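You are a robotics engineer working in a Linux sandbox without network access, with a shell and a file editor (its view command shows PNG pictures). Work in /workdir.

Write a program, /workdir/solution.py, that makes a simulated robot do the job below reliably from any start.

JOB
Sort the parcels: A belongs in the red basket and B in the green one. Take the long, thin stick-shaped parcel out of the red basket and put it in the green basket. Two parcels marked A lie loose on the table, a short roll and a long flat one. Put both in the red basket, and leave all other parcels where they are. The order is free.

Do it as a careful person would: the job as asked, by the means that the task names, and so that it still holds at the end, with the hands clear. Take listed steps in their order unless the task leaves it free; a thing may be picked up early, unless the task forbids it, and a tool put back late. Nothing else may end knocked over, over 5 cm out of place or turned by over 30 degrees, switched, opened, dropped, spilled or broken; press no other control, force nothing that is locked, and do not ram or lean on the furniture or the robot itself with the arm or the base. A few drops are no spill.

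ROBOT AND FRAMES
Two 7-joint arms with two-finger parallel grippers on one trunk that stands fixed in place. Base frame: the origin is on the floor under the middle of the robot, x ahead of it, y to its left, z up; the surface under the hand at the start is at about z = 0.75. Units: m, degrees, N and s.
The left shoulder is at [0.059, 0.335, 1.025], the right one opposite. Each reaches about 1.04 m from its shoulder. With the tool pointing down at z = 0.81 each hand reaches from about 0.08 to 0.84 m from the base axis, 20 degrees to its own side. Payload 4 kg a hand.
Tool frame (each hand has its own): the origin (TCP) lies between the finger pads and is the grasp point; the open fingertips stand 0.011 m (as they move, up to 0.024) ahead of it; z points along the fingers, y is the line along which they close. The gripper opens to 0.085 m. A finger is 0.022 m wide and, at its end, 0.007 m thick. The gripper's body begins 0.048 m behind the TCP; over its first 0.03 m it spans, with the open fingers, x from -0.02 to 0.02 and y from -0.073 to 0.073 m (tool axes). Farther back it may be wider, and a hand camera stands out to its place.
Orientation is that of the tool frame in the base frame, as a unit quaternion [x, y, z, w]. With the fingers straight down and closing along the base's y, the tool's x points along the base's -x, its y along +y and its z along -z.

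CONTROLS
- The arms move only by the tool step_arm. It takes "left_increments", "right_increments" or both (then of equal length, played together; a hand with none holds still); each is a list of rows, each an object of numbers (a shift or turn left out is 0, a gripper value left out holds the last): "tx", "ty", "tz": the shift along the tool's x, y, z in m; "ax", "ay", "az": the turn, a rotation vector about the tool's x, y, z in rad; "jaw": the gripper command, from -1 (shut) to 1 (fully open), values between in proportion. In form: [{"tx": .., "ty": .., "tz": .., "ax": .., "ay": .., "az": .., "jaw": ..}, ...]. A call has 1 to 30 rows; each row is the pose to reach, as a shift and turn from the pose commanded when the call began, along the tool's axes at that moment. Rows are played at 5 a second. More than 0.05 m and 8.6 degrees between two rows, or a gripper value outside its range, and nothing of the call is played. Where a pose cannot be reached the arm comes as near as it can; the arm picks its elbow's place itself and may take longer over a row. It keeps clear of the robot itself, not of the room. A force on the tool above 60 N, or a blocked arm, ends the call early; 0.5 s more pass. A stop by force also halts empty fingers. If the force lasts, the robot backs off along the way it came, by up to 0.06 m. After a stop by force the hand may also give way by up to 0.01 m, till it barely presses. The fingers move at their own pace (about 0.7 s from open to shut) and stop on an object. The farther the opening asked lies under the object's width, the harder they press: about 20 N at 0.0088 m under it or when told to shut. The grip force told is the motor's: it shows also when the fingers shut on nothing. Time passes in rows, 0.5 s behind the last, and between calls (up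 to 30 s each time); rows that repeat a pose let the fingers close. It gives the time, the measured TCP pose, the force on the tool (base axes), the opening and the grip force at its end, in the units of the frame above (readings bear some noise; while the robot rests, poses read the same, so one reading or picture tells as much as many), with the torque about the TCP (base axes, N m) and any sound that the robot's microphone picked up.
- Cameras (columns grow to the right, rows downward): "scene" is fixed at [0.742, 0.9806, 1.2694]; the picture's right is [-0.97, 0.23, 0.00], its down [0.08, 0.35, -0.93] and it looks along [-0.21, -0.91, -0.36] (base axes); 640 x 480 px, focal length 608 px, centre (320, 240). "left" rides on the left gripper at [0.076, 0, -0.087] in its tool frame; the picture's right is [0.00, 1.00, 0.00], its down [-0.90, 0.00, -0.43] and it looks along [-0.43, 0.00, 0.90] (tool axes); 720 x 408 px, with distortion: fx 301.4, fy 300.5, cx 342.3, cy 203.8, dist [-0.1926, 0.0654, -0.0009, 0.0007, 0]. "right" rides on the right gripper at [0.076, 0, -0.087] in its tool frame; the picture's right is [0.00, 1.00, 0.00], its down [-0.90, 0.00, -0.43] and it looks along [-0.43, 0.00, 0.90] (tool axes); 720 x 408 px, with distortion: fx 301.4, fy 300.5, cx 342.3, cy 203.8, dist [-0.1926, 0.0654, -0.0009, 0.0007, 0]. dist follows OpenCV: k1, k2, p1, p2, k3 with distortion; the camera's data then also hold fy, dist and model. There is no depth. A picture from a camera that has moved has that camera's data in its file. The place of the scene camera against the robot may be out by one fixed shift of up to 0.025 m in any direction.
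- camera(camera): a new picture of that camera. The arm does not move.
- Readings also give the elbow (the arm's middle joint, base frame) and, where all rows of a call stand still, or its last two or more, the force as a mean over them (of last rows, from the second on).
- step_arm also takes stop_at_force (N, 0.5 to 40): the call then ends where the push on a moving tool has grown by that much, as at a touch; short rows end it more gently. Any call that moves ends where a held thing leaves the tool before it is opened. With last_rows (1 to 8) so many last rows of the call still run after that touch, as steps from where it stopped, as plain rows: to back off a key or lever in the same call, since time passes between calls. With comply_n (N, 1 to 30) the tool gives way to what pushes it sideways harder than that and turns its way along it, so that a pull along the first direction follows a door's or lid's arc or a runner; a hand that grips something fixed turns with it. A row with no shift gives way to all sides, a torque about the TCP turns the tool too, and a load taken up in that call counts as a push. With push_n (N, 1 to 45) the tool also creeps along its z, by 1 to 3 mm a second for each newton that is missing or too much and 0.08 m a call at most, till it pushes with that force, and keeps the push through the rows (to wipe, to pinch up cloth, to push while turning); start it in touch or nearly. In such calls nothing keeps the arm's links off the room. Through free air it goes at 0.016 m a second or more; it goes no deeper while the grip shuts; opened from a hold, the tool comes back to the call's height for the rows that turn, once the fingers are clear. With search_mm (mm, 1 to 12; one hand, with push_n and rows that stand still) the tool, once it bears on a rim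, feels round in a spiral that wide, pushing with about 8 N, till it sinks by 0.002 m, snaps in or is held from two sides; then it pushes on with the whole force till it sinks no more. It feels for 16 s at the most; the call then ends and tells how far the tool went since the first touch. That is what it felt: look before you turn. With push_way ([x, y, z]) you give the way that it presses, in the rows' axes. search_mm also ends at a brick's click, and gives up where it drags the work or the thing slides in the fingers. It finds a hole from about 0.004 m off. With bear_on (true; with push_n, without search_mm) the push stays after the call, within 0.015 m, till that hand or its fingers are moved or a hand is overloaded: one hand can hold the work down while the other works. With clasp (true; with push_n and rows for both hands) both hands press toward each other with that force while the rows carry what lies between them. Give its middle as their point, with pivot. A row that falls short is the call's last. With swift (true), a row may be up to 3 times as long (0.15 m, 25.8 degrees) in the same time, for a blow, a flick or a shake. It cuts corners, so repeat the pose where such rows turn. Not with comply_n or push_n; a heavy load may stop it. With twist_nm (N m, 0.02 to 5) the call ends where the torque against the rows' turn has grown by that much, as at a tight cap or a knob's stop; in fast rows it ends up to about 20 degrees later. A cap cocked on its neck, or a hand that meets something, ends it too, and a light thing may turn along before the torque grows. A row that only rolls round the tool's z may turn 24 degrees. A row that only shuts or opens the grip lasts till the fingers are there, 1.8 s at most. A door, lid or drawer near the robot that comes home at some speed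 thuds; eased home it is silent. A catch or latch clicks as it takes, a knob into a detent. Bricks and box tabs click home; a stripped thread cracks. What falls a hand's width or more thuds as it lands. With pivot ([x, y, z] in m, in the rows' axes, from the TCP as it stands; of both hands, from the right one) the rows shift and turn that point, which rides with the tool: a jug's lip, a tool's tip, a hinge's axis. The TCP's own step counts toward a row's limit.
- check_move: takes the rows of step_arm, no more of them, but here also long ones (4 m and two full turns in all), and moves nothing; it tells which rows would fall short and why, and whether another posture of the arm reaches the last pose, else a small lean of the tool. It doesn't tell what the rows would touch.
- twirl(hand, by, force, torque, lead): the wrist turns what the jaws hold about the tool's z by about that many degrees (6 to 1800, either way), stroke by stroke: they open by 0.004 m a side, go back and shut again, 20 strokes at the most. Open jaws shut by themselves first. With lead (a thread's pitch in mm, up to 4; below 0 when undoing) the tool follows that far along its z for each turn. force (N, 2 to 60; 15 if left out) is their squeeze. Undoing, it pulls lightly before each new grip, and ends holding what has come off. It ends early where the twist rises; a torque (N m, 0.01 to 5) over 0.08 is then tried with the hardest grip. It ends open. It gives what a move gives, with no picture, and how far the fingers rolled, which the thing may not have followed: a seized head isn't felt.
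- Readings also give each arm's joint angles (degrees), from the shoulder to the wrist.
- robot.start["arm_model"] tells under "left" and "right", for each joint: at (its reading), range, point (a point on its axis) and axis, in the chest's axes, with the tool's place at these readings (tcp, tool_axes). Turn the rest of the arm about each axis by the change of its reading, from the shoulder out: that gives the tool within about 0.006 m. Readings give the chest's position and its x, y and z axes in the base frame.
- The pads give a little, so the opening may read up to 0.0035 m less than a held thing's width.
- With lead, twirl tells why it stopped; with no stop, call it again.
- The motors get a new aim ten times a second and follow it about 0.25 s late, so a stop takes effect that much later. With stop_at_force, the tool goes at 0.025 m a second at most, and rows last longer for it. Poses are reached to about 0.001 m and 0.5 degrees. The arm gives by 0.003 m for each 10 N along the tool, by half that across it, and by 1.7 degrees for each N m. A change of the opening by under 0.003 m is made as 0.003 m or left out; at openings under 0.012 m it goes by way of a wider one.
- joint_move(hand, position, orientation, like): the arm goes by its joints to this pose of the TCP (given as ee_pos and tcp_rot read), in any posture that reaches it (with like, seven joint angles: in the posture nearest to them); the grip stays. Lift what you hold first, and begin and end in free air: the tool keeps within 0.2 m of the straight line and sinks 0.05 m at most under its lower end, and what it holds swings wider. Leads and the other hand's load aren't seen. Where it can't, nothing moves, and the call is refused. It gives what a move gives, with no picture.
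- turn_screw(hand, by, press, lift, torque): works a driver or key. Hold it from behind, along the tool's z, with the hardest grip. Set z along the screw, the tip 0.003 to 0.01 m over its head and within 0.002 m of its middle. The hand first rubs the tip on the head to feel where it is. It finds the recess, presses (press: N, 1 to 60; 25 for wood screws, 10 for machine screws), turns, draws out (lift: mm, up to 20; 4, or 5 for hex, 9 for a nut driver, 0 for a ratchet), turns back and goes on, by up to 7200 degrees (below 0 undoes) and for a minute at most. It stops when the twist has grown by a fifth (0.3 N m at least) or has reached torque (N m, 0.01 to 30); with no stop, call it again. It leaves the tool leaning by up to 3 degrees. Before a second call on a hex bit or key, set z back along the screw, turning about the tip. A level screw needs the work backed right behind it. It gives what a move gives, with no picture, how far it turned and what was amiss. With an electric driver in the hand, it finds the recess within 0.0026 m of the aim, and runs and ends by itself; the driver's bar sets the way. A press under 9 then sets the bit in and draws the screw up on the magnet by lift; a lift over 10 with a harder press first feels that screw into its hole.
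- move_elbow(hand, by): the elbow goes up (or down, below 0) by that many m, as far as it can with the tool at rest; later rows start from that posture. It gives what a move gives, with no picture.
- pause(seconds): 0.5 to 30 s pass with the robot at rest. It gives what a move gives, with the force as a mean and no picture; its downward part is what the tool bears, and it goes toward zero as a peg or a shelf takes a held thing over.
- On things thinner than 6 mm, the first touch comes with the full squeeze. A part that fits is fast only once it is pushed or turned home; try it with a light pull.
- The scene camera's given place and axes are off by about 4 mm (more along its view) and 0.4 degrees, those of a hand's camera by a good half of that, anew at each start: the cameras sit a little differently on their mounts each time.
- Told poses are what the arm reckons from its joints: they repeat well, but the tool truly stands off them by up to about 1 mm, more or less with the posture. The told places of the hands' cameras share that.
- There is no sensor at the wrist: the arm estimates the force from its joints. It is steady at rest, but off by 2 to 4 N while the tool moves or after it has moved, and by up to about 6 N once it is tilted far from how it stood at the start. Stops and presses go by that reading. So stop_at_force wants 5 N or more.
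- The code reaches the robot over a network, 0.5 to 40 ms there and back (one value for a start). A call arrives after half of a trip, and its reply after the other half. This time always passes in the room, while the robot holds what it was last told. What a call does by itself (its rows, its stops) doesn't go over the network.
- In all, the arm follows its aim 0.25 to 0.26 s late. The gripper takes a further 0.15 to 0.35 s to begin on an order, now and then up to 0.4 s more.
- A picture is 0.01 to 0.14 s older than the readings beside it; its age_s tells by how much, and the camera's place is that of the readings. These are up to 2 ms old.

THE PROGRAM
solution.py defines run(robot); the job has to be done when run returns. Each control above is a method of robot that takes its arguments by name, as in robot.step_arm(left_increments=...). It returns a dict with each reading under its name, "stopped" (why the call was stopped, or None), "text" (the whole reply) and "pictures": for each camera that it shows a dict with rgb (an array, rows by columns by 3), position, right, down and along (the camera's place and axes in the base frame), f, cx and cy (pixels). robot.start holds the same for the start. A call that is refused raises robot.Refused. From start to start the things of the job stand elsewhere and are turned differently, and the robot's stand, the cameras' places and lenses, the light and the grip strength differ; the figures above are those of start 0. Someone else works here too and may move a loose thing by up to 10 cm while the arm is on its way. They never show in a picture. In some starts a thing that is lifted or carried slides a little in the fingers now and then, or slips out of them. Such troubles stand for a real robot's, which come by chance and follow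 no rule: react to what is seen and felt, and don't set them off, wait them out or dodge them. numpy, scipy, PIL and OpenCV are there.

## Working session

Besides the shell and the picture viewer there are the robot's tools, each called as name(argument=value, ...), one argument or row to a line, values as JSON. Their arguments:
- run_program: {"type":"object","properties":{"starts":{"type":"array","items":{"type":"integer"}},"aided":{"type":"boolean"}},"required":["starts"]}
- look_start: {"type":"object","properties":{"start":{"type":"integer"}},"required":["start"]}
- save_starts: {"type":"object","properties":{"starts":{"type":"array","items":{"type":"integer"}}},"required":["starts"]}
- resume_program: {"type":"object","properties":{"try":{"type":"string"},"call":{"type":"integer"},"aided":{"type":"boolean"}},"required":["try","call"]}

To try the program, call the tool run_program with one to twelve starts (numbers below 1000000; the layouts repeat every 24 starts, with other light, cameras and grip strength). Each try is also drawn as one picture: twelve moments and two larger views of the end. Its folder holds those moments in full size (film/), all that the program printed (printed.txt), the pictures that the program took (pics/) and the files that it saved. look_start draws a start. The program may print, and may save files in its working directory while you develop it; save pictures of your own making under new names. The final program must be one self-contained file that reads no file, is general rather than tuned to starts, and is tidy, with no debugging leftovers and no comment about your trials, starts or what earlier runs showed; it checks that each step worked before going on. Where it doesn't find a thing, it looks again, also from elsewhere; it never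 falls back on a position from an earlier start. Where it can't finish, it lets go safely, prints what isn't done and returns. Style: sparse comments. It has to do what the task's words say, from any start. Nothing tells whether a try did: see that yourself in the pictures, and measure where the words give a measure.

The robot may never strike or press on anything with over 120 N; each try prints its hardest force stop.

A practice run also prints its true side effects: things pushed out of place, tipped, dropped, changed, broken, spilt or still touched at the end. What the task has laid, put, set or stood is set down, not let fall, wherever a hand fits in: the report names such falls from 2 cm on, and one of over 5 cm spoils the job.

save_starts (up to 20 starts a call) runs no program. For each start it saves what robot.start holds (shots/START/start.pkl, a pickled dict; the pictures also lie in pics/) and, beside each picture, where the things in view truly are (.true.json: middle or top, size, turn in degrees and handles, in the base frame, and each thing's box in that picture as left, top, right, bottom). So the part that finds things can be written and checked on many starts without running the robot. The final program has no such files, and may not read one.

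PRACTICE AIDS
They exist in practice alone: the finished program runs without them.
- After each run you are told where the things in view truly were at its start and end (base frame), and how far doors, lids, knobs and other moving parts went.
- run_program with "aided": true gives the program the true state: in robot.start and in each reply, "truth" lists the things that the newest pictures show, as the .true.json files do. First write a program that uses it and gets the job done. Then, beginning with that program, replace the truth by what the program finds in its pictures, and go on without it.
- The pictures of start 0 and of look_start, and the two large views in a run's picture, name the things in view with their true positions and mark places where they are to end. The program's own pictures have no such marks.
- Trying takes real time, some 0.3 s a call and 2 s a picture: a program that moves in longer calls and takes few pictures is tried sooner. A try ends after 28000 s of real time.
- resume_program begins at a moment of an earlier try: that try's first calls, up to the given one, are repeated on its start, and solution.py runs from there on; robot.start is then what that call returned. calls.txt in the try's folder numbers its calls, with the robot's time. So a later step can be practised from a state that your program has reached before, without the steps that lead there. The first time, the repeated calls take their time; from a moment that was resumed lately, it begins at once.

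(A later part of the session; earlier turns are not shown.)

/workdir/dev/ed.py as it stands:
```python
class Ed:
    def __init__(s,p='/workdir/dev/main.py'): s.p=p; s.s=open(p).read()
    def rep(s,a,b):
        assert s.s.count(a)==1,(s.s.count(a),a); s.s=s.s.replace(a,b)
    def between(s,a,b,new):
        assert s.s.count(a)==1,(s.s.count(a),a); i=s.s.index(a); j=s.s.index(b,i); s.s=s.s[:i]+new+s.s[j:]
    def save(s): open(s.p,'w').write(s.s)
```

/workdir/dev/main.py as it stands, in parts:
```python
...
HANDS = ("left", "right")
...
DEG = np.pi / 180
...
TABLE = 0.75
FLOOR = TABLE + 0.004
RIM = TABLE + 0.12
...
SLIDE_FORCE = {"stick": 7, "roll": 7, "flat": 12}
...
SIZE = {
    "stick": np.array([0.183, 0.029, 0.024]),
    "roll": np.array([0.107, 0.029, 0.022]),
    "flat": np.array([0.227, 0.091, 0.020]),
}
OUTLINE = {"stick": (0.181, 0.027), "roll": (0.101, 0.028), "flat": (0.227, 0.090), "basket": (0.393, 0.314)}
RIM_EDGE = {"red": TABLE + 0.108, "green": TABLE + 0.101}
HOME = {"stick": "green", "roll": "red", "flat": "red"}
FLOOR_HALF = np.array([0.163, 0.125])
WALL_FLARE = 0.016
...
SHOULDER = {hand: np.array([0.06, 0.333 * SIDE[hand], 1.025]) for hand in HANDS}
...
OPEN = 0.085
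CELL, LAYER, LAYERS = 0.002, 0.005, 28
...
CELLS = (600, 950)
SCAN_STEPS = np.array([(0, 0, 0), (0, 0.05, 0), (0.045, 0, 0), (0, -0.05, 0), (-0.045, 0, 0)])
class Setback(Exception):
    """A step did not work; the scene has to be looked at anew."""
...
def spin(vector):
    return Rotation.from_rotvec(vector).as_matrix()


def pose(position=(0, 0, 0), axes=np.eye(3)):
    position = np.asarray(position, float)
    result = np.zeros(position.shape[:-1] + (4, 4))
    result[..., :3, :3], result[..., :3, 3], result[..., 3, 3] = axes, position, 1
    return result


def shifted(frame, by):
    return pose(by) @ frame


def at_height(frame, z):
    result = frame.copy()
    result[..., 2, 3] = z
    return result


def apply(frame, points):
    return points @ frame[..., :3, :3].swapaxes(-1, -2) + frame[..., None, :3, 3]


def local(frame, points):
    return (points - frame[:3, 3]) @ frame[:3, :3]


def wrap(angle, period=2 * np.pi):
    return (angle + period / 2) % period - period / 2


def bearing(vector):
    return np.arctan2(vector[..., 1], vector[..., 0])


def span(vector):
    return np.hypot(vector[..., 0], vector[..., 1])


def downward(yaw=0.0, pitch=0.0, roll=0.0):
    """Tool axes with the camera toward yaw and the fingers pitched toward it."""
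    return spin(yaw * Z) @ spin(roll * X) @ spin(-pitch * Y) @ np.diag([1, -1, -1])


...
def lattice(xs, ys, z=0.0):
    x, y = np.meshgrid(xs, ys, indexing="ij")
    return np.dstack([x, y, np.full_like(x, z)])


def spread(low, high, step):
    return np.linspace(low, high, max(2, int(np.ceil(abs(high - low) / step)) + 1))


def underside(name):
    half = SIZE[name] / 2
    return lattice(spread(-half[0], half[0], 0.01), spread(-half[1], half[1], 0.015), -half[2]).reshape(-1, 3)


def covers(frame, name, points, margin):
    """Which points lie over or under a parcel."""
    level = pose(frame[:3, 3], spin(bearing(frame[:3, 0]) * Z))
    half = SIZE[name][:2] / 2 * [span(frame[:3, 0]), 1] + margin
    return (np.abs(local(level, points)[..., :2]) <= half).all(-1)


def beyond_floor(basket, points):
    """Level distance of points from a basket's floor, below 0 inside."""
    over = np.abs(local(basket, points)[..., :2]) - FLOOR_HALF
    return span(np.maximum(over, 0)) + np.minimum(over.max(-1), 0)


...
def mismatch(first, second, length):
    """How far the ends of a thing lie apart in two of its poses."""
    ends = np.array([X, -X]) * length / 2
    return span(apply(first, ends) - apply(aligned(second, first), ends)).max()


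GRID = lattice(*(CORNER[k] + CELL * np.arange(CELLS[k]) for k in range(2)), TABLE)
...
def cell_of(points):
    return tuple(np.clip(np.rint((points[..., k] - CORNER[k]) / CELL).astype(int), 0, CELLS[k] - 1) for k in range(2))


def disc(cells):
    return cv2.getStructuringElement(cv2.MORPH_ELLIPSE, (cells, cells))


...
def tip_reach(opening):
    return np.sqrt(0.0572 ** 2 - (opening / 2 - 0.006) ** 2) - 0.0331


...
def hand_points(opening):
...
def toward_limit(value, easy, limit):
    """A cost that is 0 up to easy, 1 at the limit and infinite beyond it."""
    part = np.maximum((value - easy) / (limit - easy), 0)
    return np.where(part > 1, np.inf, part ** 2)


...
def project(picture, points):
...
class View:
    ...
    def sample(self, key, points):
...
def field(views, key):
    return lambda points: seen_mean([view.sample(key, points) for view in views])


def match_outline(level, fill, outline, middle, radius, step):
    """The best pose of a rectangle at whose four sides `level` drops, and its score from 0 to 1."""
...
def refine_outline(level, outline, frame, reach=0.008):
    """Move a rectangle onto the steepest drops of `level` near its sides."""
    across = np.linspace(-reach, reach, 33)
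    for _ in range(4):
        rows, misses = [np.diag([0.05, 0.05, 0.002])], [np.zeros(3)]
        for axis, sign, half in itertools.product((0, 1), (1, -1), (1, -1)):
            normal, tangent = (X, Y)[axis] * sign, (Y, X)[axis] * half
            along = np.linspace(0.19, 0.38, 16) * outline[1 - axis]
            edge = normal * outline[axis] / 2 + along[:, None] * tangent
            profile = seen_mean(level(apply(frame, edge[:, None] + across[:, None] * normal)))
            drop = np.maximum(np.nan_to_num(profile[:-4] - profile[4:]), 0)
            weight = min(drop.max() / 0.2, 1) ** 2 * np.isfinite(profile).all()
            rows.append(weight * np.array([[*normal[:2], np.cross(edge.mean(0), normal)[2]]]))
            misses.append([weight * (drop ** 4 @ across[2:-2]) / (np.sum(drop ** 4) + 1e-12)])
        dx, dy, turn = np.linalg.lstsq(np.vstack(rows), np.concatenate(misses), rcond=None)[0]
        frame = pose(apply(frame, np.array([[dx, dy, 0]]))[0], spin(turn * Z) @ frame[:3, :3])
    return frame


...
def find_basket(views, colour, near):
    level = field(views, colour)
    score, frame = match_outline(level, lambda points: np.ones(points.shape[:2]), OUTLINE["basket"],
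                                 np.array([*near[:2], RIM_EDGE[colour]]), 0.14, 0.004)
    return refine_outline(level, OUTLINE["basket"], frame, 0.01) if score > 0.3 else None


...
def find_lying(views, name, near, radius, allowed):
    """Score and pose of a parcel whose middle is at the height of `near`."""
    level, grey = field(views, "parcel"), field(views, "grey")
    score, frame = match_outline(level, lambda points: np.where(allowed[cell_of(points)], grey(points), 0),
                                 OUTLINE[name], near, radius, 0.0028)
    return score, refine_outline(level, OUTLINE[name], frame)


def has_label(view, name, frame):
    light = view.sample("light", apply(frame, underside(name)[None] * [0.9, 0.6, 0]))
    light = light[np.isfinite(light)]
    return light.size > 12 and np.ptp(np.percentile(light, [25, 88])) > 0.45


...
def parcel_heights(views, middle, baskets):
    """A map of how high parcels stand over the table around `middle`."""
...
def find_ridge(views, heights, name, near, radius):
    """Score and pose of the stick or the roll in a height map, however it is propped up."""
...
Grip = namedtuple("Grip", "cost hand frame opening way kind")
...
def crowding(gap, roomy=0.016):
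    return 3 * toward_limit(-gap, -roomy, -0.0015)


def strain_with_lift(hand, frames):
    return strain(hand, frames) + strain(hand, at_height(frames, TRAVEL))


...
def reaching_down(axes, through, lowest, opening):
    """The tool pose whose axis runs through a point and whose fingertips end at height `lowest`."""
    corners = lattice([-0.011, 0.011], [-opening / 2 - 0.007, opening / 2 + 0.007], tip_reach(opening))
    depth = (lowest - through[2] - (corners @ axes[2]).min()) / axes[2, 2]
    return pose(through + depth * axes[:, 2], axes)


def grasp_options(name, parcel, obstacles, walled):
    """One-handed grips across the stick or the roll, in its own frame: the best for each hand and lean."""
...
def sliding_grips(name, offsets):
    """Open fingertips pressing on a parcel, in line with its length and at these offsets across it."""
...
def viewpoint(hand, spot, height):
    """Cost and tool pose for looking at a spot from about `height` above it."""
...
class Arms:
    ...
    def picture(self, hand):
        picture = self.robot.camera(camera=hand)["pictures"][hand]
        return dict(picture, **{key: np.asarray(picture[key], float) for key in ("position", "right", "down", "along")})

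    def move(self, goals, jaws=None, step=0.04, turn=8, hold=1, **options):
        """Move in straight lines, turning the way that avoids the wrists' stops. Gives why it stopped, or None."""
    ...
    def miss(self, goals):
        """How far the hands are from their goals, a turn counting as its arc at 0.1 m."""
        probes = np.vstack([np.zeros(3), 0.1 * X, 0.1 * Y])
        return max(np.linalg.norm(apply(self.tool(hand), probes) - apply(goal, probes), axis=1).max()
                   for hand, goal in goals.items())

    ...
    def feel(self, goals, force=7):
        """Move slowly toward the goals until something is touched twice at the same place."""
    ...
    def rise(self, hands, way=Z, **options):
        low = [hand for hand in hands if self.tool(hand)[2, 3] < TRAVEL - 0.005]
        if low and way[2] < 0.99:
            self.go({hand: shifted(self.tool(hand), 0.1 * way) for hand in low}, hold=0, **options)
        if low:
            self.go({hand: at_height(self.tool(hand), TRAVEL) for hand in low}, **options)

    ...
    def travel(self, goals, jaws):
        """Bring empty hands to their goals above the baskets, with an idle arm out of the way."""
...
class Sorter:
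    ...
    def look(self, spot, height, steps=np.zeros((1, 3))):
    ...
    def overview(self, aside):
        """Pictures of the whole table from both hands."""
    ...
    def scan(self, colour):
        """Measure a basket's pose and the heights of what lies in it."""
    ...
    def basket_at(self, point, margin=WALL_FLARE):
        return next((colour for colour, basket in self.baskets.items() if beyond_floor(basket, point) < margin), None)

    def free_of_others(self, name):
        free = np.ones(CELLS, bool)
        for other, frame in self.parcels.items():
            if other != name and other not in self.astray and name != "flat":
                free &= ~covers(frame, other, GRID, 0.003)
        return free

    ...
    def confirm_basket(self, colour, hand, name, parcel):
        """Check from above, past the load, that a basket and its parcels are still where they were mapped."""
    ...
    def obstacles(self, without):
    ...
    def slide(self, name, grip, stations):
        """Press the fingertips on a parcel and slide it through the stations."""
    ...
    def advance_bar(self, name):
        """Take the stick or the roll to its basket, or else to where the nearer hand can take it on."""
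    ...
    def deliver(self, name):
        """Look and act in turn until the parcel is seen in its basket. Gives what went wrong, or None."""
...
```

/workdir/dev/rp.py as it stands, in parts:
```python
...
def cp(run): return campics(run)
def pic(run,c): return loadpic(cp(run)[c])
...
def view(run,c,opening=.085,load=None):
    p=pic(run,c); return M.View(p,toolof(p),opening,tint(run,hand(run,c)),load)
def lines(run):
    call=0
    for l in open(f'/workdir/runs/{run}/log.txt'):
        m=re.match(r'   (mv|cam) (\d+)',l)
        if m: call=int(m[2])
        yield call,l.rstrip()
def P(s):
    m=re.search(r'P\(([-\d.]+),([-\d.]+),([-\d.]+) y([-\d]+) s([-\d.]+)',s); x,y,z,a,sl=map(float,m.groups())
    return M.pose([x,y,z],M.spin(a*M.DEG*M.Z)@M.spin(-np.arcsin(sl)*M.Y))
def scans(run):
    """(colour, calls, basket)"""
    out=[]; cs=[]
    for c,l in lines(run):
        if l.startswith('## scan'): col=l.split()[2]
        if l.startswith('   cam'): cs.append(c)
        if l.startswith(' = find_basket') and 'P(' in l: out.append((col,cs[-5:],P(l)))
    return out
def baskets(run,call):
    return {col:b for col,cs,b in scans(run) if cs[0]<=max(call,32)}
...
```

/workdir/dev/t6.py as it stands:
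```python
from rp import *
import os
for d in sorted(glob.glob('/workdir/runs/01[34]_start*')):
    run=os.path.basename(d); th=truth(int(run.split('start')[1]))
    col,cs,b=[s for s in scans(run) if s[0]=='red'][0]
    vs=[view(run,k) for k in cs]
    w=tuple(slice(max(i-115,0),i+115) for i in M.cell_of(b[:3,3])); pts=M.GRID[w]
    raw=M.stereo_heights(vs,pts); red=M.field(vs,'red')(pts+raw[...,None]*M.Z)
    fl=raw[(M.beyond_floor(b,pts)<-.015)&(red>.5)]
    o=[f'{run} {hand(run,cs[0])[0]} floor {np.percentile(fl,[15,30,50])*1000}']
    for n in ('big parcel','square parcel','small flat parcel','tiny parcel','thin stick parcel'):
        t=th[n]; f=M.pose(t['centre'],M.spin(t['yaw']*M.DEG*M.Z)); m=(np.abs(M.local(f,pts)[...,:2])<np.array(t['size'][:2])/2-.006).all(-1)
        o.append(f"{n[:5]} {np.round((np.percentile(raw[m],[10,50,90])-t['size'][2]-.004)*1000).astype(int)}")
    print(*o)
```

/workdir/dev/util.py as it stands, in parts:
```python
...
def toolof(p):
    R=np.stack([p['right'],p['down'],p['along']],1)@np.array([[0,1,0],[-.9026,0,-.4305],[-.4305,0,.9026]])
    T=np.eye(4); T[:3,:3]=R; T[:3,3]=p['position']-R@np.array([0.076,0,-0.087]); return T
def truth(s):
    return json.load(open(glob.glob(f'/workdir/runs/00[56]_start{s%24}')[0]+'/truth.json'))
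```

```bash
cd /workdir/dev; sed -i "s/t=th\[n\]; f=M.pose(t\['centre'\],/t=truth(3)[n]; f=M.pose(np.array(t['centre'])-truth(3)['thin stick parcel']['centre']+th['thin stick parcel']['centre'],/" t6.py; python3 t6.py | sed -E 's/\.0+[0-9]*//g; s/ +/ /g'
```

```text
013_start37 l floor [3 3 3] big p [-14 -2 -2] squar [-12 -9 -3] small [-7 -4 -1] tiny [-9 -6 -6] thin [-7 -4 -4]
013_start38 l floor [3 3 6] big p [-11 -2 -2] squar [-12 -9 -3] small [-4 -1 -1] tiny [-6 -6 -3] thin [-4 -4 -1]
013_start39 l floor [3 3 6] big p [-14 -2 -2] squar [-12 -6 0] small [-2 -1 2] tiny [-6 -3 -3] thin [-4 -4 -1]
013_start40 l floor [6 6 8.99999961] big p [-8 1 1] squar [-9 -3 0] small [-1 2 2] tiny [-3 0 3] thin [-4 -1 -1]
013_start41 l floor [6 8.99999961 8.99999961] big p [-8 4 4] squar [-6 -3 0] small [-1 2 2] tiny [-3 0 3] thin [-1 -1 2]
013_start42 l floor [3 6 6] big p [-11 -2 -2] squar [-9 -3 3] small [-4 -1 -1] tiny [-3 -3 -3] thin [-7 -1 -1]
013_start43 l floor [0. 0. 3] big p [-14 -5 -5] squar [-15 -9 -3] small [-10 -4 -4] tiny [-9 -9 -9] thin [-10 -7 -7]
013_start44 l floor [3 6 6] big p [-14 -2 1] squar [-15 -9 -3] small [-7 -4 -1] tiny [-6 -3 -3] thin [-7 -4 -1]
013_start45 l floor [3 3 6] big p [-14 -2 -2] squar [-15 -9 -6] small [-4 -1 -1] tiny [-9 -9 -6] thin [-7 -4 -4]
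013_start46 l floor [3 3 6] big p [-14 -2 -2] squar [-12 -9 -3] small [-4 -4 -1] tiny [-6 -3 -3] thin [-4 -1 -1]
014_start47 l floor [6 6 8.99999961] big p [-14 -2 -2] squar [-12 -6 0] small [-1 -1 2] tiny [-6 -3 -3] thin [-4 -1 -1]
014_start48 l floor [ 8.99999961 8.99999961 12 ] big p [-8 4 4] squar [-6 0 3] small [2 5 5] tiny [0 0 3] thin [-1 2 2]
014_start49 l floor [6 6 8.99999961] big p [-11 1 1] squar [-9 -3 3] small [-1 -1 2] tiny [-3 -3 1] thin [-4 -1 -1]
014_start50 l floor [6 6 8.99999961] big p [-11 1 1] squar [-12 -3 0] small [-4 -1 2] tiny [-3 -3 0] thin [-4 -1 -1]
014_start51 l floor [0. 0. 0.] big p [-17 -5 -5] squar [-15 -12 -6] small [-10 -7 -4] tiny [-9 -6 -6] thin [-10 -7 -7]
014_start52 l floor [3 3 6] big p [-14 -2 -2] squar [-15 -6 -3] small [-7 -4 -1] tiny [-9 -9 -6] thin [-10 -7 -7]
014_start53 l floor [12 12 12] big p [-5 7 7] squar [-3 3 6] small [2 5 8] tiny [3 3 3] thin [-1 5 5]
014_start54 l floor [-3 -3 0. ] big p [-17 -8 -8] squar [-18 -12 -3] small [-10 -10 -7] tiny [-15 -12 -12] thin [-13 -10 -10]
014_start55 l floor [6 6 6] big p [-11 -2 1] squar [-9 -6 0] small [-4 -1 2] tiny [-6 -3 -3] thin [-4 -1 -1]
014_start56 l floor [ 8.99999961 8.99999961 12 ] big p [-8 4 4] squar [-6 0 3] small [-1 2 5] tiny [0 0 0] thin [-1 2 2]
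```

```bash
cd /workdir/dev; cp main.py main_v2.py; python3 - <<'E'
from ed import Ed
e=Ed()
e.between('def match_outline(','    length, width = (side','''def match_outline(level, fill, outline, near, radius, step, sway=np.pi / 2):
    """Score (0 to 1) and pose of the rectangle in the plane of `near` at whose four sides `level` drops most."""
    cells = int((radius + outline[0] / 2) / step) + 6
    steps = np.arange(-cells, cells + 1) * step
    offsets = lattice(steps, steps)
    images = [np.asarray(source(apply(near, offsets)), np.float32) for source in (level, fill)]
''')
e.rep('for yaw in spread(0, np.pi, min(6 / length, 7.5 * DEG))[:-1]:','for yaw in spread(-sway, sway, min(6 / length, 7.5 * DEG, sway)):')
e.rep('pose(middle + spin(yaw * Z) @ offsets[peak], spin(yaw * Z)))','near @ pose(axes=spin(yaw * Z)) @ pose(offsets[peak]))')
e.rep('np.array([*near[:2], RIM_EDGE[colour]]), 0.14','pose([*near[:2], RIM_EDGE[colour]]), 0.14')
e.between('def find_lying(','def has_label','''def find_lying(views, name, near, radius, allowed=ANYWHERE, sway=np.pi / 2):
    """Score and pose of a parcel that lies in the plane of the pose `near`."""
    level, grey = field(views, "parcel"), field(views, "grey")
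    score, frame = match_outline(level, lambda points: np.where(allowed[cell_of(points)], grey(points), 0),
                                 OUTLINE[name], near, radius, 0.0028, sway)
    return score, refine_outline(level, OUTLINE[name], frame)


''')
e.rep('READY = {','ANYWHERE = np.ones(CELLS, bool)\nREADY = {')
e.rep('match_outline(level, level, OUTLINE[name], near, radius, CELL)','match_outline(level, level, OUTLINE[name], pose(near), radius, CELL)')
e.save()
E
cat > t7.py <<'E'
from rp import *
import os,pickle
N={'stick':'thin stick parcel','roll':'short roll parcel','flat':'long flat parcel'}
def cases():
  for d in sorted(glob.glob('/workdir/runs/01[0-4]_start*')):
    run=os.path.basename(d); th=truth(int(run.split('start')[1])); done=set(); cams=[]; w={}; loc={}
    if not os.path.exists(d+'/log.txt') or not os.path.exists(d+'/calls.txt'): continue
    for c,l in lines(run):
        if l.startswith('   cam'): cams.append(c)
        if l.startswith('   mv'): op=float(re.findall(r' w([\d.]+)',l)[0])
        if 'DROP' in l: break
        m=re.match(r'( =|!!) (locate|confirm) (\w+)',l)
        if m and m[3] not in done:
            n=m[3]; t=th[N[n]]; T=M.pose(t['centre'],M.spin(t['yaw']*M.DEG*M.Z))
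            if m[2]=='locate':
                if 'None' in l: continue
                loc[n]=P(l)
                if n!='stick': yield run,'locate',n,cams[-1],.085,T,loc[n]
            else:
                if 'left,right' not in l: yield run,'confirm',n,cams[-1],op,T,loc[n]
                if m[1]==' =': done.add(n)
if __name__=='__main__':
    R={}
    for run,kind,n,c,op,T,E in cases():
        if c not in cp(run): continue
        v=view(run,c,op)
        s,f=M.find_lying([v],n,E,.012,sway=4*M.DEG) if kind=='confirm' else M.find_lying([v],n,M.pose(E[:3,3]),.03)
        d=M.local(T,f[:3,3]); R.setdefault((kind,n),[]).append((s,abs(d[0])*1e3,abs(d[1])*1e3,abs(M.wrap(M.bearing(f[:3,0])-M.bearing(T[:3,0]),np.pi))/M.DEG,run,c))
    for k,r in R.items():
        a=np.array([x[:4] for x in r]); print(k,len(r),'score',np.percentile(a[:,0],[0,10,50]).round(2),*[np.percentile(a[:,i],[50,90,100]).round(1) for i in (1,2,3)],[x[4:] for x in r if x[3]>3])
E
python3 t7.py
```

```text
('confirm', 'stick') 42 score [0.32 0.42 0.56] [1.5 3.6 5.1] [1.  2.8 3.6] [0.4 0.7 1.3] []
('locate', 'roll') 35 score [0.47 0.67 0.84] [1.5 2.7 3.5] [1.4 2.6 5.7] [0.4 0.6 6.7] [('014_start53', 145)]
('confirm', 'roll') 35 score [0.52 0.66 0.79] [1.  2.4 4. ] [1.  2.8 3.9] [0.4 1.1 4.1] [('010_start29', 477), ('014_start53', 148)]
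('locate', 'flat') 32 score [0.74 0.94 0.98] [1.  2.5 5.1] [0.9 3.1 4.1] [0.2 0.4 0.7] []
('confirm', 'flat') 27 score [0.46 0.67 0.72] [0.7 2.7 3.7] [2.6 4.  4.1] [0.2 0.4 0.5] []
```

```bash
cd /workdir/dev; for v in "min(drop.max() \/ 0.5, 1) ** 2" "min(drop.max() \/ 0.8, 1) ** 2" ; do cp main.py /tmp/m.py; sed -i "s/min(drop.max() \/ 0.2, 1) \*\* 2/$v/; s/np.diag(\[0.05, 0.05, 0.002\])/np.diag([0.01, 0.01, 0.0004])/" main.py; python3 t7.py; cp /tmp/m.py main.py; echo; done; python3 - <<'E'
from rp import *
def lev(v,ctr,z,r=.08,res=.0005):
    s=np.arange(r,-r,-res); pts=M.lattice(ctr[0]+s,ctr[1]+s,z)
    L=v.sample('parcel',pts); a=cv2.applyColorMap((np.clip(np.nan_to_num((L+5.2)/3),0,1)*255).astype(np.uint8),cv2.COLORMAP_TURBO)
    rgb=cv2.remap(np.ascontiguousarray(v.picture['rgb'][...,::-1]),M.project(v.picture,pts),None,1)
    return [cv2.resize(x,(300,300)) for x in (cv2.convertScaleAbs(rgb,alpha=1.6),a)]
cv2.imwrite('/tmp/v.png',np.hstack(lev(view('014_start53',145),(.678,-.059),.761)+lev(view('014_start53',148,.05),(.678,-.059),.761)))
E
```

```text
('confirm', 'stick') 42 score [0.32 0.42 0.56] [1.5 3.6 5.1] [1.  2.8 3.6] [0.5 0.7 0.8] []
('locate', 'roll') 35 score [0.47 0.67 0.84] [1.2 2.7 3.5] [1.4 2.6 5.9] [ 0.4  0.6 11.5] [('014_start53', 145)]
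('confirm', 'roll') 35 score [0.52 0.66 0.79] [1.1 2.5 4.1] [1.  3.  4.3] [0.3 0.9 9.1] [('014_start53', 148)]
('locate', 'flat') 32 score [0.74 0.94 0.98] [1.1 2.7 5.1] [0.9 3.1 4.1] [0.2 0.4 0.7] []
('confirm', 'flat') 27 score [0.46 0.67 0.72] [0.7 2.6 3.7] [2.6 4.  4.1] [0.2 0.4 0.7] []

('confirm', 'stick') 42 score [0.32 0.42 0.56] [1.7 3.7 5.2] [1.  2.8 3.7] [0.3 0.5 0.7] []
('locate', 'roll') 35 score [0.47 0.67 0.84] [1.2 2.9 3.7] [1.4 2.6 5.9] [ 0.4  0.7 11.5] [('014_start53', 145)]
('confirm', 'roll') 35 score [0.52 0.66 0.79] [1.1 2.5 2.9] [1.  3.  4.3] [0.4 0.7 9. ] [('014_start53', 148)]
('locate', 'flat') 32 score [0.74 0.94 0.98] [1.1 2.7 5.1] [0.9 3.1 4.1] [0.2 0.4 0.7] []
('confirm', 'flat') 27 score [0.46 0.67 0.72] [0.7 2.7 3.7] [2.6 4.  4.1] [0.2 0.4 0.7] []
```

View /tmp/v.png

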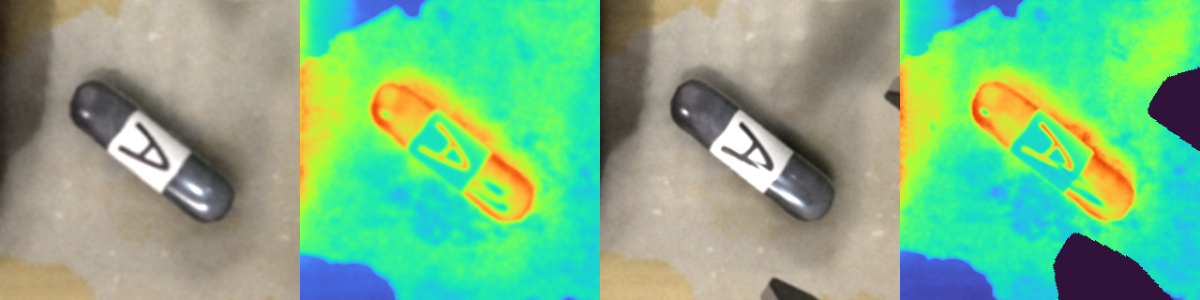

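```bash
cd /workdir/dev; python3 - <<'E'
from ed import Ed
e=Ed()
e.rep('''            drop = np.maximum(np.nan_to_num(profile[:-4] - profile[4:]), 0)
''','''            # The running maximum from outside fills in glints.
            filled = np.fmax.accumulate(profile[::-1])[::-1]
            drop = np.nan_to_num(filled[:-4] - filled[4:])
''')
e.save()
E
python3 t7.py
cat > t8.py <<'E'
from rp import *
import os
# basket pose + confirm_basket statistics
for d in sorted(glob.glob('/workdir/runs/01[34]_start*')):
    run=os.path.basename(d); th=truth(int(run.split('start')[1])); o=[run[9:]]
    for colour in ('red','green'):
        col,cs,b=[s for s in scans(run) if s[0]==colour][-1]
        f=M.find_basket([view(run,k) for k in cs],col,b[:3,3]); o.append(f'{col[0]} {np.round((f-b)[:2,3]*1e3).astype(int)}')
    cams=[]
    for c,l in lines(run):
        if l.startswith('   cam'): cams.append(c)
        m=re.match(r'( =|!!) confirm_basket (\w+) \w+ (\w+)',l)
        if m:
            col,n,par=m[2],m[3],P(l); b=baskets(run,c)[col]; T=toolof(pic(run,cams[-1]))
            corners=np.array(list(M.itertools.product((-1,1),repeat=3)))*(M.SIZE[n]/2+(0.015,0.003,0.006))
            v=view(run,cams[-1],0 if n=='flat' else .028,M.local(T,M.apply(par,corners)))
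            sides=M.lattice([-1,1],np.linspace(-0.75,0.75,60)); ring=np.concatenate([sides,sides[...,[1,0,2]]])
            i,u=(v.sample(col,M.apply(b,ring*(np.r_[M.OUTLINE["basket"],0]/2+out))) for out in (-0.014,0.022))
            o.append(f'{n[0]} {np.sum(i<.5)}+{np.sum(u>.5)}/{np.isfinite(i).sum()}')
    print(*o)
E
python3 t8.py
```

```text
('confirm', 'stick') 42 score [0.32 0.42 0.56] [1.5 3.5 5. ] [1.  2.8 3.6] [0.5 0.7 1.3] []
('locate', 'roll') 35 score [0.47 0.67 0.84] [1.5 2.7 3.5] [1.3 2.6 3.5] [0.4 0.6 3.5] [('014_start53', 145)]
('confirm', 'roll') 35 score [0.52 0.66 0.79] [0.9 2.4 4. ] [1.  3.2 4.2] [0.4 1.6 4.4] [('010_start29', 477), ('014_start47', 89)]
('locate', 'flat') 32 score [0.74 0.94 0.98] [1.1 2.5 5.1] [0.9 3.1 4.1] [0.2 0.4 0.7] []
('confirm', 'flat') 27 score [0.46 0.67 0.72] [0.7 2.7 3.7] [2.6 4.  4.2] [0.2 0.4 0.5] []
37 r [0 0] g [0 0] s 0+0/110 r 0+0/81 f 0+0/49
38 r [0 0] g [0 0] s 0+0/84 r 0+0/82 f 0+0/47
39 r [0 0] g [0 0] s 0+10/127 r 0+0/77 f 0+0/47
40 r [0 0] g [0 0] s 0+0/115 r 0+0/104 f 0+0/45
41 r [0 0] g [0 0] s 0+0/141 r 0+10/77 f 0+0/53
42 r [0 0] g [0 0] s 0+2/96 r 0+0/112 f 0+0/44
43 r [0 0] g [0 0] s 0+0/68 r 0+0/113 f 0+0/46
44 r [0 0] g [0 0] s 0+0/106 r 0+0/84 f 0+0/44
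45 r [0 0] g [0 0] s 0+0/137 r 0+0/90 f 0+0/49
46 r [0 0] g [0 0] s 0+27/111 r 0+0/76 f 0+0/47
47 r [0 0] g [-1  0] s 0+0/113 r 0+0/76 f 0+0/45
48 r [0 0] g [-1  0] s 0+0/84 r 0+13/109 f 0+0/47
49 r [0 0] g [0 0] s 0+13/128 r 0+0/114 f 0+0/49
50 r [0 0] g [0 0] s 0+27/81 s 0+27/106 r 0+0/83 f 0+0/47
51 r [0 0] g [0 0] s 0+20/87 r 0+0/86 f 0+0/53
52 r [0 0] g [0 0] s 0+14/125 r 0+0/78 f 0+0/45
53 r [0 0] g [0 0] s 0+0/75 r 0+11/107 f 0+0/46
54 r [0 0] g [ 0 -1] s 0+11/135 r 0+0/84 f 0+0/53
55 r [0 0] g [0 0] s 0+1/102 r 0+0/82 f 0+0/47
56 r [0 0] g [0 0] r 0+1/114 f 0+0/47
```

```bash
cd /workdir/dev; python3 - <<'E'
from ed import Ed
e=Ed()
e.rep('for out in (-0.014, 0.022))','for out in (-0.014, 0.036))')
e.rep('heights = np.arange(-0.006, 0.15, 0.003)','heights = np.arange(-0.012, 0.156, 0.003)')
e.between('    parcel = field(views, "grey")(surface) > 0.5\n','    result = np.zeros(CELLS, np.float32)','''    parcel = field(views, "grey")(surface) > 0.5
    errors = np.where(field(views, "wood")(surface) > 0.5, heights, np.inf)
    for colour, basket in baskets.items():
        inside = beyond_floor(basket, points) < 0
        parcel[inside] = field(views, colour)(surface)[inside] < 0.5
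        errors[inside] = np.where(parcel, np.inf, heights - 0.009)[inside]
    # Bare wood and basket floor show how far the camera's mount throws the heights off.
    heights -= np.percentile(np.r_[errors[np.abs(errors) < 0.016], 0], range(25, 75)).mean()
    parcel = cv2.morphologyEx((parcel & (heights > 0.01)).astype(np.uint8), cv2.MORPH_OPEN, disc(7))
''')
e.between('    def gap(self, frames','def crowding','''    def distance(self, points):
        layer = np.clip(((points[..., 2] - TABLE) / LAYER).astype(int), 0, LAYERS)
        return self.layers[(layer, *cell_of(points))].astype(float)

    def gap(self, frames, points, lifts=((0, 0, 0),)):
        """The least distance of a body in each of these poses, over all the lifts."""
        if frames.size * len(points) > 1e6:
            return np.concatenate([self.gap(half, points, lifts) for half in np.array_split(frames, 2)])
        placed = apply(frames, points)
        return np.min([self.distance(placed + lift).min(-1) for lift in lifts], 0)


def way_out(way=Z):
    return np.vstack([np.outer([0, 0.025, 0.05, 0.075, 0.1], way), 0.1 * way + 0.03 * Z])


''')
e.rep('''        gap = np.minimum(obstacles.gap(tools, shapes[opening], way_out(way)), (opening - width) / 2)
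''','''        past_rims = obstacles.gap(parcel, np.vstack([underside(name), -underside(name)]), way_out(way)[3:])
        gap = np.minimum(obstacles.gap(tools, shapes[opening], way_out(way)), min(past_rims, (opening - width) / 2))
''')
e.between('def sliding_grips(','def viewpoint(','''def pressing_grips(parcel, contacts, leans, opening, obstacles):
    """The best ways to press the fingertips on a parcel at one of the contacts, given in its own frame."""
    frames, costs, kinds = [], [], []
    for contact, (facing, pitch, roll) in itertools.product(contacts, leans):
        axes = downward(facing * DEG, pitch * DEG, roll * DEG)
        lowest = (-0.011 * np.sign(pitch), 0.007 * np.sign(roll), tip_reach(opening))
        frames.append(pose(contact - axes @ lowest, axes))
        costs.append((pitch / 30) ** 2 + (roll / 30) ** 2 + (contact[0] / 0.05) ** 2 + (contact[1] / 0.025) ** 2)
        kinds.append((contact[0], facing, pitch))
    tools, shape, grips = parcel @ np.array(frames), hand_points(opening), []
    upright = obstacles.gap(tools, shape, way_out())
    axial = np.min([obstacles.gap(tools, shape - back * Z, [(0, 0, 0.3 * back)][:back > 0.09] + [(0, 0, 0)])
                    for back in np.linspace(0, 0.1, 5)], 0)
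    slanted = np.minimum(axial, 0.02) > upright
    costs = costs + crowding(np.maximum(upright, axial), 0.02) / 2
    for hand in HANDS:
        totals = costs + strain_with_lift(hand, tools)
        grips += [Grip(costs[k], hand, frames[k], opening, -tools[k, :3, 2] if slanted[k] else Z, (hand, *kinds[k]))
                  for k in np.argsort(totals)[:60] if np.isfinite(totals[k])]
    return grips


def drag_routes(name, parcel, obstacles):
    """Straight drags of the stick or the roll, rated by how well it can be gripped at their ends."""
    shifts = np.array([length * spin(heading * DEG * Z) @ X
                       for heading in range(0, 360, 15) for length in (0.025, 0.04, 0.06, 0.09, 0.13)])
    ends, shape = shifted(parcel, shifts), hand_points(0.05)
    costs = np.full(len(ends), 9.0)
    for flip, pitch, offset in itertools.product((0, 180), (-22, 0, 20, 35), (-0.25, 0, 0.25)):
        tools = ends @ reaching_down(downward(flip * DEG, pitch * DEG), offset * SIZE[name][0] * X, -0.006, 0.05)
        costs = np.minimum(costs, crowding(obstacles.gap(tools, shape, way_out()), 0.025) + (pitch / 38) ** 2
                           + np.min([strain_with_lift(hand, tools) for hand in HANDS], 0) + (offset / 0.2) ** 2)
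    costs += 20 * np.maximum(ends[:, 0, 3] - 0.62, 0) + 10 * span(shifts)
    courses = [shifted(parcel, np.outer(np.linspace(0, 1, 7), shift)) for shift in shifts]
    return [(cost, course, course[-1:]) for cost, course in zip(costs, courses)]


def plan_slide(name, routes, grips, obstacles, inset, bound=np.inf):
    """The cheapest grip and stations for sliding a parcel, as (cost, pair or None)."""
    outline, rated, best = underside(name) + 0.006 * Z, [], None
    shapes = {opening: hand_points(opening) for opening in {grip.opening for grip in grips}}
    for cost, route, stations in routes:
        gaps, insets = obstacles.distance(apply(route, outline)), inset[cell_of(route[:, :3, 3])]
        # Where a parcel starts near something it may stay as near, but not come much nearer.
        cost += crowding((gaps + np.maximum(0.012 - gaps[0], 0)).min(), 0.025)
        cost += toward_limit(-insets.min() - max(0.0, 0.045 - insets[0]), -0.08, -0.04)
        rated.append((cost + toward_limit(-insets[3:].min(), -0.09, -0.04), route, stations))
    for (cost, route, stations), grip in itertools.product(sorted(rated, key=lambda entry: entry[0]), grips):
        if cost + grip.cost >= bound:
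            continue
        tools, shape = route @ grip.frame, shapes[grip.opening]
        facing = wrap(bearing(tools[:, :3, 0]) - bearing(tools[:, :3, 3] - SHOULDER[grip.hand]))
        total = cost + grip.cost + strain_with_lift(grip.hand, tools).max()
        if total >= bound or np.abs(np.diff(facing)).max() > np.pi:
            continue
        leaving = way_out(route[-1, :3, :3] @ route[0, :3, :3].T @ grip.way)
        total += crowding(min(obstacles.gap(tools, shape).min(), obstacles.gap(tools[-1], shape, leaving)), 0.02)
        if total < bound:
            bound, best = total, (grip, stations)
    return bound, best


''')
e.rep('''    axial = np.min([obstacles.gap(tools, shape - back * Z, [(0, 0, 0.3 * back)][:back > 0.09] + [(0, 0, 0)])
                    for back in np.linspace(0, 0.1, 5)], 0)
''','''    axial = np.min([obstacles.gap(tools, shape - back * Z, [up * Z])
                    for back, up in ((0, 0), (0.025, 0), (0.05, 0), (0.075, 0), (0.1, 0), (0.1, 0.03))], 0)
''')
e.rep('''    yaw, options = bearing(spot - SHOULDER[hand]), []
''','''    yaw, options = bearing(spot - SHOULDER[hand]), []
    spot = SHOULDER[hand] + np.clip(span(spot - SHOULDER[hand]), 0.28, 0.86) * spin(yaw * Z) @ X
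''')
e.rep('''def stereo_heights(''','''def shows_wood(view, name, frame):
    """Whether bare table shows where a parcel should be."""
    return np.sum(view.sample("wood", apply(frame, underside(name)[None] * [0.9, 0.75, -1])) > 0.5) > 8


def stereo_heights(''')
e.rep('self.tints, self.baskets, self.contents, self.parcels = {}, {}, {}, {}','self.tints, self.baskets, self.contents, self.residents, self.parcels, self.doubted = ({} for _ in range(6))')
e.between('    def look(self','    def overview','''    def look(self, spot, height):
        """Views of a spot from a few places, each taken when it is asked for."""
        options = {hand: viewpoint(hand, spot, height) for hand in HANDS}
        hand = min(HANDS, key=lambda hand: options[hand][0] + 6 * span(spot - SHOULDER[hand]))
        cost, tool = options[hand]
        if not np.isfinite(cost):
            raise Setback("no hand can look there")
        for step in SCAN_STEPS:
            self.arms.travel({hand: shifted(tool, spin(bearing(tool[:3, 0]) * Z) @ step)}, {hand: OPEN})
            yield self.view(hand)

''')
e.rep('    def scan(self, colour):','    def scan(self, colour, aside=0.0):')
e.rep('views = self.look(expected, 0.37, SCAN_STEPS)','views = list(self.look(expected + aside * Y, 0.37))')
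e.rep('''                heights = parcel_heights(views, basket[:3, 3], self.baskets)
                self.contents[colour] = (views, heights * (beyond_floor(basket, GRID) < WALL_FLARE))
''','''                heights = parcel_heights(views, basket[:3, 3], self.baskets) * (beyond_floor(basket, GRID) < WALL_FLARE)
                self.contents[colour] = (views, heights)
                self.residents[colour] = np.minimum(self.residents.get(colour, np.inf), cv2.dilate(heights, disc(7)))
''')
e.between('    def free_of_others(','    def confirm_basket(','''    def free_of(self, names):
        free = ANYWHERE.copy()
        for name in set(names) & set(self.parcels) - self.astray:
            free &= ~covers(self.parcels[name], name, GRID, 0.003)
        return free

    def find_on_table(self, view, name, near, radius):
        allowed = self.near_table & self.free_of([] if name == "flat" else set(HOME) - {name})
        for basket in self.baskets.values():
            allowed &= beyond_floor(basket, GRID) > 0
        plane = pose([*near[:2], TABLE + SIZE[name][2] / 2])
        score, frame = find_lying([view], name, plane, radius, allowed)
        if name == "roll":
            as_stick, stick = find_lying([view], "stick", frame, 0.05, allowed, 6 * DEG)
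            if as_stick > score:
                score, frame = find_lying([view], name, plane, radius, allowed & ~covers(stick, "stick", GRID, 0.003))
        return score + (0.08 if name == "stick" else 0.17 * has_label(view, name, frame)), frame

    def spot(self, views, name):
        score, frame = best_of(self.find_on_table(view, name, view.picture["position"] + 0.04 * X, 0.48) for view in views)
        if score > 0.5:
            self.parcels[name] = frame
        return score > 0.5

    def seek_around(self, name, near):
        """Look for a parcel on the table, lying or propped up."""
        # Looking from the side away from a basket shows what its rim overhangs.
        aims = near + np.array([np.zeros(3)] + [0.05 * spin(k * np.pi / 4 * Z) @ X for k in range(8)])
        clear = np.min([np.minimum(beyond_floor(basket, aims), 0.12) for basket in self.baskets.values()], 0)
        views, finds = [], []
        for view in self.look(aims[clear.argmax()], 0.32):
            views.append(view)
            finds.append(self.find_on_table(view, name, near, 0.18))
            if finds[-1][0] > 0.7 and name not in self.astray:
                return finds[-1][1]
        score, frame = best_of(finds)
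        if name != "flat":
            region = (self.inset > 0) & self.free_of({"stick", "roll"} - {name})
            heights = parcel_heights(views, near, self.baskets) * region
            heights *= heights > np.max(list(self.residents.values()), 0) + 0.01
            rating, ridge = find_ridge(views, heights, name, *((frame[:3, 3], 0.02) if score > 0.5 else (near, 0.18)))
            # Basket walls throw up false ridges, but these have no outline.
            outlined = ridge[2, 3] < TABLE + 0.04 or find_lying(views, name, ridge, 0.006, sway=3 * DEG)[0] > 0.3
            if rating > 0.5 and outlined and (score <= 0.5 or ridge[2, 3] > frame[2, 3] + 0.008):
                return self.settled(name, ridge)
        return frame if score > 0.5 else None

    def settled(self, name, frame):
        resting = (FLOOR if self.basket_at(frame[:3, 3]) else TABLE) + SIZE[name][2] / 2
        if frame[2, 3] < resting + 0.008 and abs(frame[2, 0]) * SIZE[name][0] < 0.015:
            return pose([*frame[:2, 3], resting], spin(bearing(frame[:3, 0]) * Z))
        return frame

    def seek_in_basket(self, name, colour, aside=0.0):
        if colour not in self.mapped:
            self.scan(colour, aside)
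        (views, heights), middle = self.contents[colour], self.baskets[colour][:3, 3]
        if name == "flat":
            inside = beyond_floor(self.baskets[colour], GRID) < WALL_FLARE
            score, frame = best_of(find_lying(views, name, pose([*middle[:2], z]), 0.12, inside)
                                   for z in np.arange(FLOOR + 0.015, RIM - 0.02, 0.018))
            return frame if score > 0.4 and has_label(views[0], name, frame) else None
        heights = heights * self.free_of({"stick", "roll"} - {name})
        # What has lain in the basket at every scan can be the stick, but not the roll.
        maps = [(heights, 0.5)] * (name == "stick") + [(heights * (heights > self.residents[colour] + 0.01), 0.35)]
        for candidates, needed in maps:
            score, frame = find_ridge(views, candidates, name, middle, 0.19)
            if score > needed:
                return self.settled(name, frame)
        return None

    def hiding_places(self, name, near):
        """Spots beside the baskets' walls and by other parcels, the nearest first."""
        sides = np.array([X, Y, -X, -Y]) * np.r_[FLOOR_HALF + 0.05, 0]
        spots = [spot for basket in self.baskets.values() for spot in apply(basket, sides)]
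        spots += [frame[:3, 3] for other, frame in self.parcels.items() if other != name]
        spots = [spot for spot in spots if self.inset[cell_of(spot)] > 0 and not self.basket_at(spot)]
        return sorted(spots, key=lambda spot: span(spot - near))

    def sightings(self, name):
        """Look where a parcel was last, then farther and farther afield."""
        near = self.parcels.get(name, self.baskets["red"])[:3, 3]
        colour = self.basket_at(near)
        if colour:
            yield self.seek_in_basket(name, colour)
        if not colour or name in self.astray:
            yield self.seek_around(name, near)
        for aside in (0.0, 0.1, -0.1):
            if self.spot(self.overview(aside), name):
                yield self.seek_around(name, self.parcels[name][:3, 3])
            self.mapped.clear()
            for colour in ("red", "green"):
                yield self.seek_in_basket(name, colour, aside / 2)
            for spot in self.hiding_places(name, near) if not aside else ():
                yield self.seek_around(name, spot)

    def locate(self, name):
        frame = next((frame for frame in self.sightings(name) if frame is not None), None)
        if frame is None:
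            self.parcels.pop(name, None)
        else:
            self.parcels[name] = frame
            self.astray.discard(name)
        return frame

    def doubt(self, name):
        """Break off because a parcel seems to have moved, unless a closer look has already refuted that."""
        before, self.doubted[name] = self.doubted.get(name), self.parcels[name]
        if before is None or mismatch(before, self.parcels[name], SIZE[name][0]) > 0.008:
            raise Setback("it has moved")

    def confirm(self, name, hands):
        """A last look before touching a parcel; gives its corrected pose."""
        expected, views = self.parcels[name], [self.view(hand) for hand in hands]
        score, frame = find_lying(views, name, expected, 0.012, sway=4 * DEG)
        if score < 0.25 or mismatch(expected, frame, SIZE[name][0]) > 0.012:
            self.doubt(name)
        else:
            self.parcels[name] = frame
        return self.parcels[name]

''')
e.rep('''def log_colour(''','''def best_of(finds):
    return max(finds, key=lambda find: find[0])


def log_colour(''')
e.rep('''            heights = cv2.morphologyEx(heights, cv2.MORPH_OPEN, disc(5))
''','''            heights = cv2.morphologyEx(heights, cv2.MORPH_OPEN, disc(5))
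        # Stereo rounds off the parcels' edges.
        heights = cv2.dilate(heights, disc(11)) * (heights > 0)
''')
e.between('    def slide(self, name','    def advance_bar(','''    def slide(self, name, grip, stations):
        """Press the fingertips on a parcel and slide it through the stations."""
        arms, hand = self.arms, grip.hand
        arms.travel({hand: shifted(self.parcels[name] @ grip.frame, 0.09 * grip.way)}, {hand: grip.opening})
        start = self.confirm(name, [hand]) @ grip.frame
        arms.feel({hand: shifted(start, 0.035 * grip.way)})
        arms.feel({hand: shifted(start, -0.005 * grip.way)}, force=6)
        try:
            if arms.miss({hand: start}) > 0.013:
                raise Setback("the fingertips did not meet it as expected")
            if name == "flat" and shows_wood(self.view(hand), name, self.parcels[name]):
                self.doubt(name)
            self.mapped -= {self.basket_at(self.parcels[name][:3, 3])}
            press = {"push_n": SLIDE_FORCE[name], "push_way": (-start[2, :3]).tolist()}
            arms.move({hand: arms.tool(hand)}, hold=4, **press)
            for station in stations:
                # The parcel turns a little less than the fingertips do.
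                lag = np.clip(wrap(bearing(station[:3, 0]) - bearing(self.parcels[name][:3, 0])), -2.5 * DEG, 2.5 * DEG)
                goal = at_height(station @ pose(axes=spin(lag * Z)) @ grip.frame, arms.tool(hand)[2, 3])
                far = mismatch(station, self.parcels[name], SIZE[name][0]) > 0.004
                if far and arms.move({hand: goal}, step=0.015, turn=4.5, **press):
                    break
                self.parcels[name] = station
            self.parcels[name] = arms.tool(hand) @ np.linalg.inv(grip.frame)
        finally:
            way = arms.tool(hand)[:3, :3] @ start[:3, :3].T @ grip.way
            # Pressed fingers count as holding, so leaving the parcel may end this move early.
            arms.move({hand: shifted(arms.tool(hand), 0.1 * way)}, step=0.02)
            arms.rise([hand], step=0.025)

    def free_up(self, name, obstacles):
        """Drag the stick or the roll with shut fingertips from where the fingers cannot get round it."""
        parcel, bound, best = self.parcels[name], np.inf, None
        routes = drag_routes(name, parcel, obstacles)
        for side in (-1, 1):
            contacts = lattice(np.linspace(-0.36, 0.36, 5) * SIZE[name][0], [-0.003 * side], SIZE[name][2] / 2)
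            leans = itertools.product(range(0, 360, 30), (-30, -15, 0, 15, 30, 42), (0, -15, 15, -28, 28))
            grips = self.wary(pressing_grips(parcel, contacts[:, 0], leans, 0.0, obstacles))
            that_way = [route for route in routes if side * local(parcel, route[1][-1, :3, 3])[1] >= 0]
            bound, plan = plan_slide(name, that_way, grips, obstacles, self.inset, bound)
            best = plan or best
        if best is None:
            raise Setback("no hand can get at it")
        self.failures[best[0].kind] += 2
        self.astray.add(name)
        self.slide(name, *best)

    def wary(self, grips):
        """Make the grips dearer that have failed before."""
        return [grip._replace(cost=grip.cost + 0.4 * self.failures[grip.kind]) for grip in grips]

''')
e.rep('''        grips = [grip._replace(cost=grip.cost + 0.4 * self.failures[grip.kind])
                 for grip in grasp_options(name, parcel, obstacles, self.basket_at(parcel[:3, 3]))]
''','''        grips = self.wary(grasp_options(name, parcel, obstacles, self.basket_at(parcel[:3, 3])))
''')
e.rep('''        pressing = sliding_grips("flat", (0, -0.018, 0.018))
''','''        pressing = pressing_grips(parcel, lattice([0.0], (0, -0.018, 0.018), SIZE["flat"][2] / 2)[0],
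                                  itertools.product((-90, 90), (0, -15, 15, -28, 28, 40), [0]), OPEN, obstacles)
''')
e.rep('''            raise Setback("the fingers did not get down beside it")
''','''            raise Setback("the fingers did not get down beside it")
        if shows_wood(self.view("right"), "flat", origin):
            self.doubt("flat")
''')
e.rep('''        arms.rise([hand], grip.way, step=0.02)
        raise Setback("the fingers did not get hold of it")''','''        self.astray.add(name)
        arms.rise([hand], grip.way, step=0.02)
        raise Setback("the fingers did not get hold of it")''')
e.rep('''    troubles = {name: sorter.deliver(name) for name in ("stick", "roll", "flat")}
''','''    troubles = {name: sorter.deliver(name) for name in ("stick", "roll", "flat")}
    troubles = {name: trouble and sorter.deliver(name) for name, trouble in troubles.items()}
''')
e.save()
E
sed -i 's/0.022))/0.036))/' t8.py; python3 t8.py | cut -c1-3,18-; cat t5.py
```

```text
37 ] s 0+0/110 r 0+0/81 f 0+0/49
38 ] s 0+0/84 r 0+0/82 f 0+0/47
39 ] s 0+0/127 r 0+0/77 f 0+0/47
40 ] s 0+0/115 r 0+0/104 f 0+0/45
41 ] s 0+0/141 r 0+0/77 f 0+0/53
42 ] s 0+0/96 r 0+0/112 f 0+0/44
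43 ] s 0+0/68 r 0+0/113 f 0+0/46
44 ] s 0+0/106 r 0+0/84 f 0+0/44
45 ] s 0+0/137 r 0+0/90 f 0+0/49
46 ] s 0+0/111 r 0+0/76 f 0+0/47
47  0] s 0+0/113 r 0+0/76 f 0+0/45
48  0] s 0+0/84 r 0+0/109 f 0+0/47
49 ] s 0+0/128 r 0+0/114 f 0+0/49
50 ] s 0+22/81 s 0+0/106 r 0+0/83 f 0+0/47
51 ] s 0+19/87 r 0+0/86 f 0+0/53
52 ] s 0+0/125 r 0+0/78 f 0+0/45
53 ] s 0+0/75 r 0+0/107 f 0+0/46
54 -1] s 0+0/135 r 0+0/84 f 0+0/53
55 ] s 0+0/102 r 0+0/82 f 0+0/47
56 ] r 0+0/114 f 0+0/47
from util import *
import main as M,resource,time
from main import *
for s in (25,26,29,30,33,34,36):
    run=f'010_start{s}'; cp=campics(run); th=truth(s); log=open(f'/workdir/runs/{run}/log.txt').read().split('\n')
    tints={'right':wood_tint([loadpic(cp[k]) for k in (5,8)]),'left':wood_tint([loadpic(cp[k]) for k in (4,7)])}
    out=[]
    for i,l in enumerate(log):
        m=re.search(r'confirm_basket (\w+) (\w+) (\w+) P\(([-.\d]+),([-.\d]+),([-.\d]+) y([-\d]+)',l)
        if not m: continue
        c=int(log[i-1].split()[1]); col,hand,name=m.groups()[:3]; v=[float(x) for x in m.groups()[3:]]
        p=loadpic(cp[c]); tool=toolof(p); parcel=pose(v[:3],spin(v[3]*DEG*Z))
        corners = np.array(list(itertools.product((-1, 1), repeat=3))) * (SIZE[name] / 2 + (0.015, 0.003, 0.006))
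        view=View(p,tool,.03*(name!='flat'),tints[hand],local(tool,apply(parcel,corners)))
        t=th[col+' basket']; ctr=t.get('top') or t['centre']; B=pose([ctr[0],ctr[1],RIM_EDGE[col]],spin(t['yaw']*DEG*Z))
        z=np.zeros(CELLS,np.float32)
        out.append(name[0]+':'+''.join(str(sum(not matches_map(view,col,shifted(B,d*spin(a*Z)@X),z) for a in np.arange(4)*1.57+.3)) for d in (.005,.03,.06)))
    print(s,out)
print(resource.getrusage(0).ru_maxrss/1e3)
```

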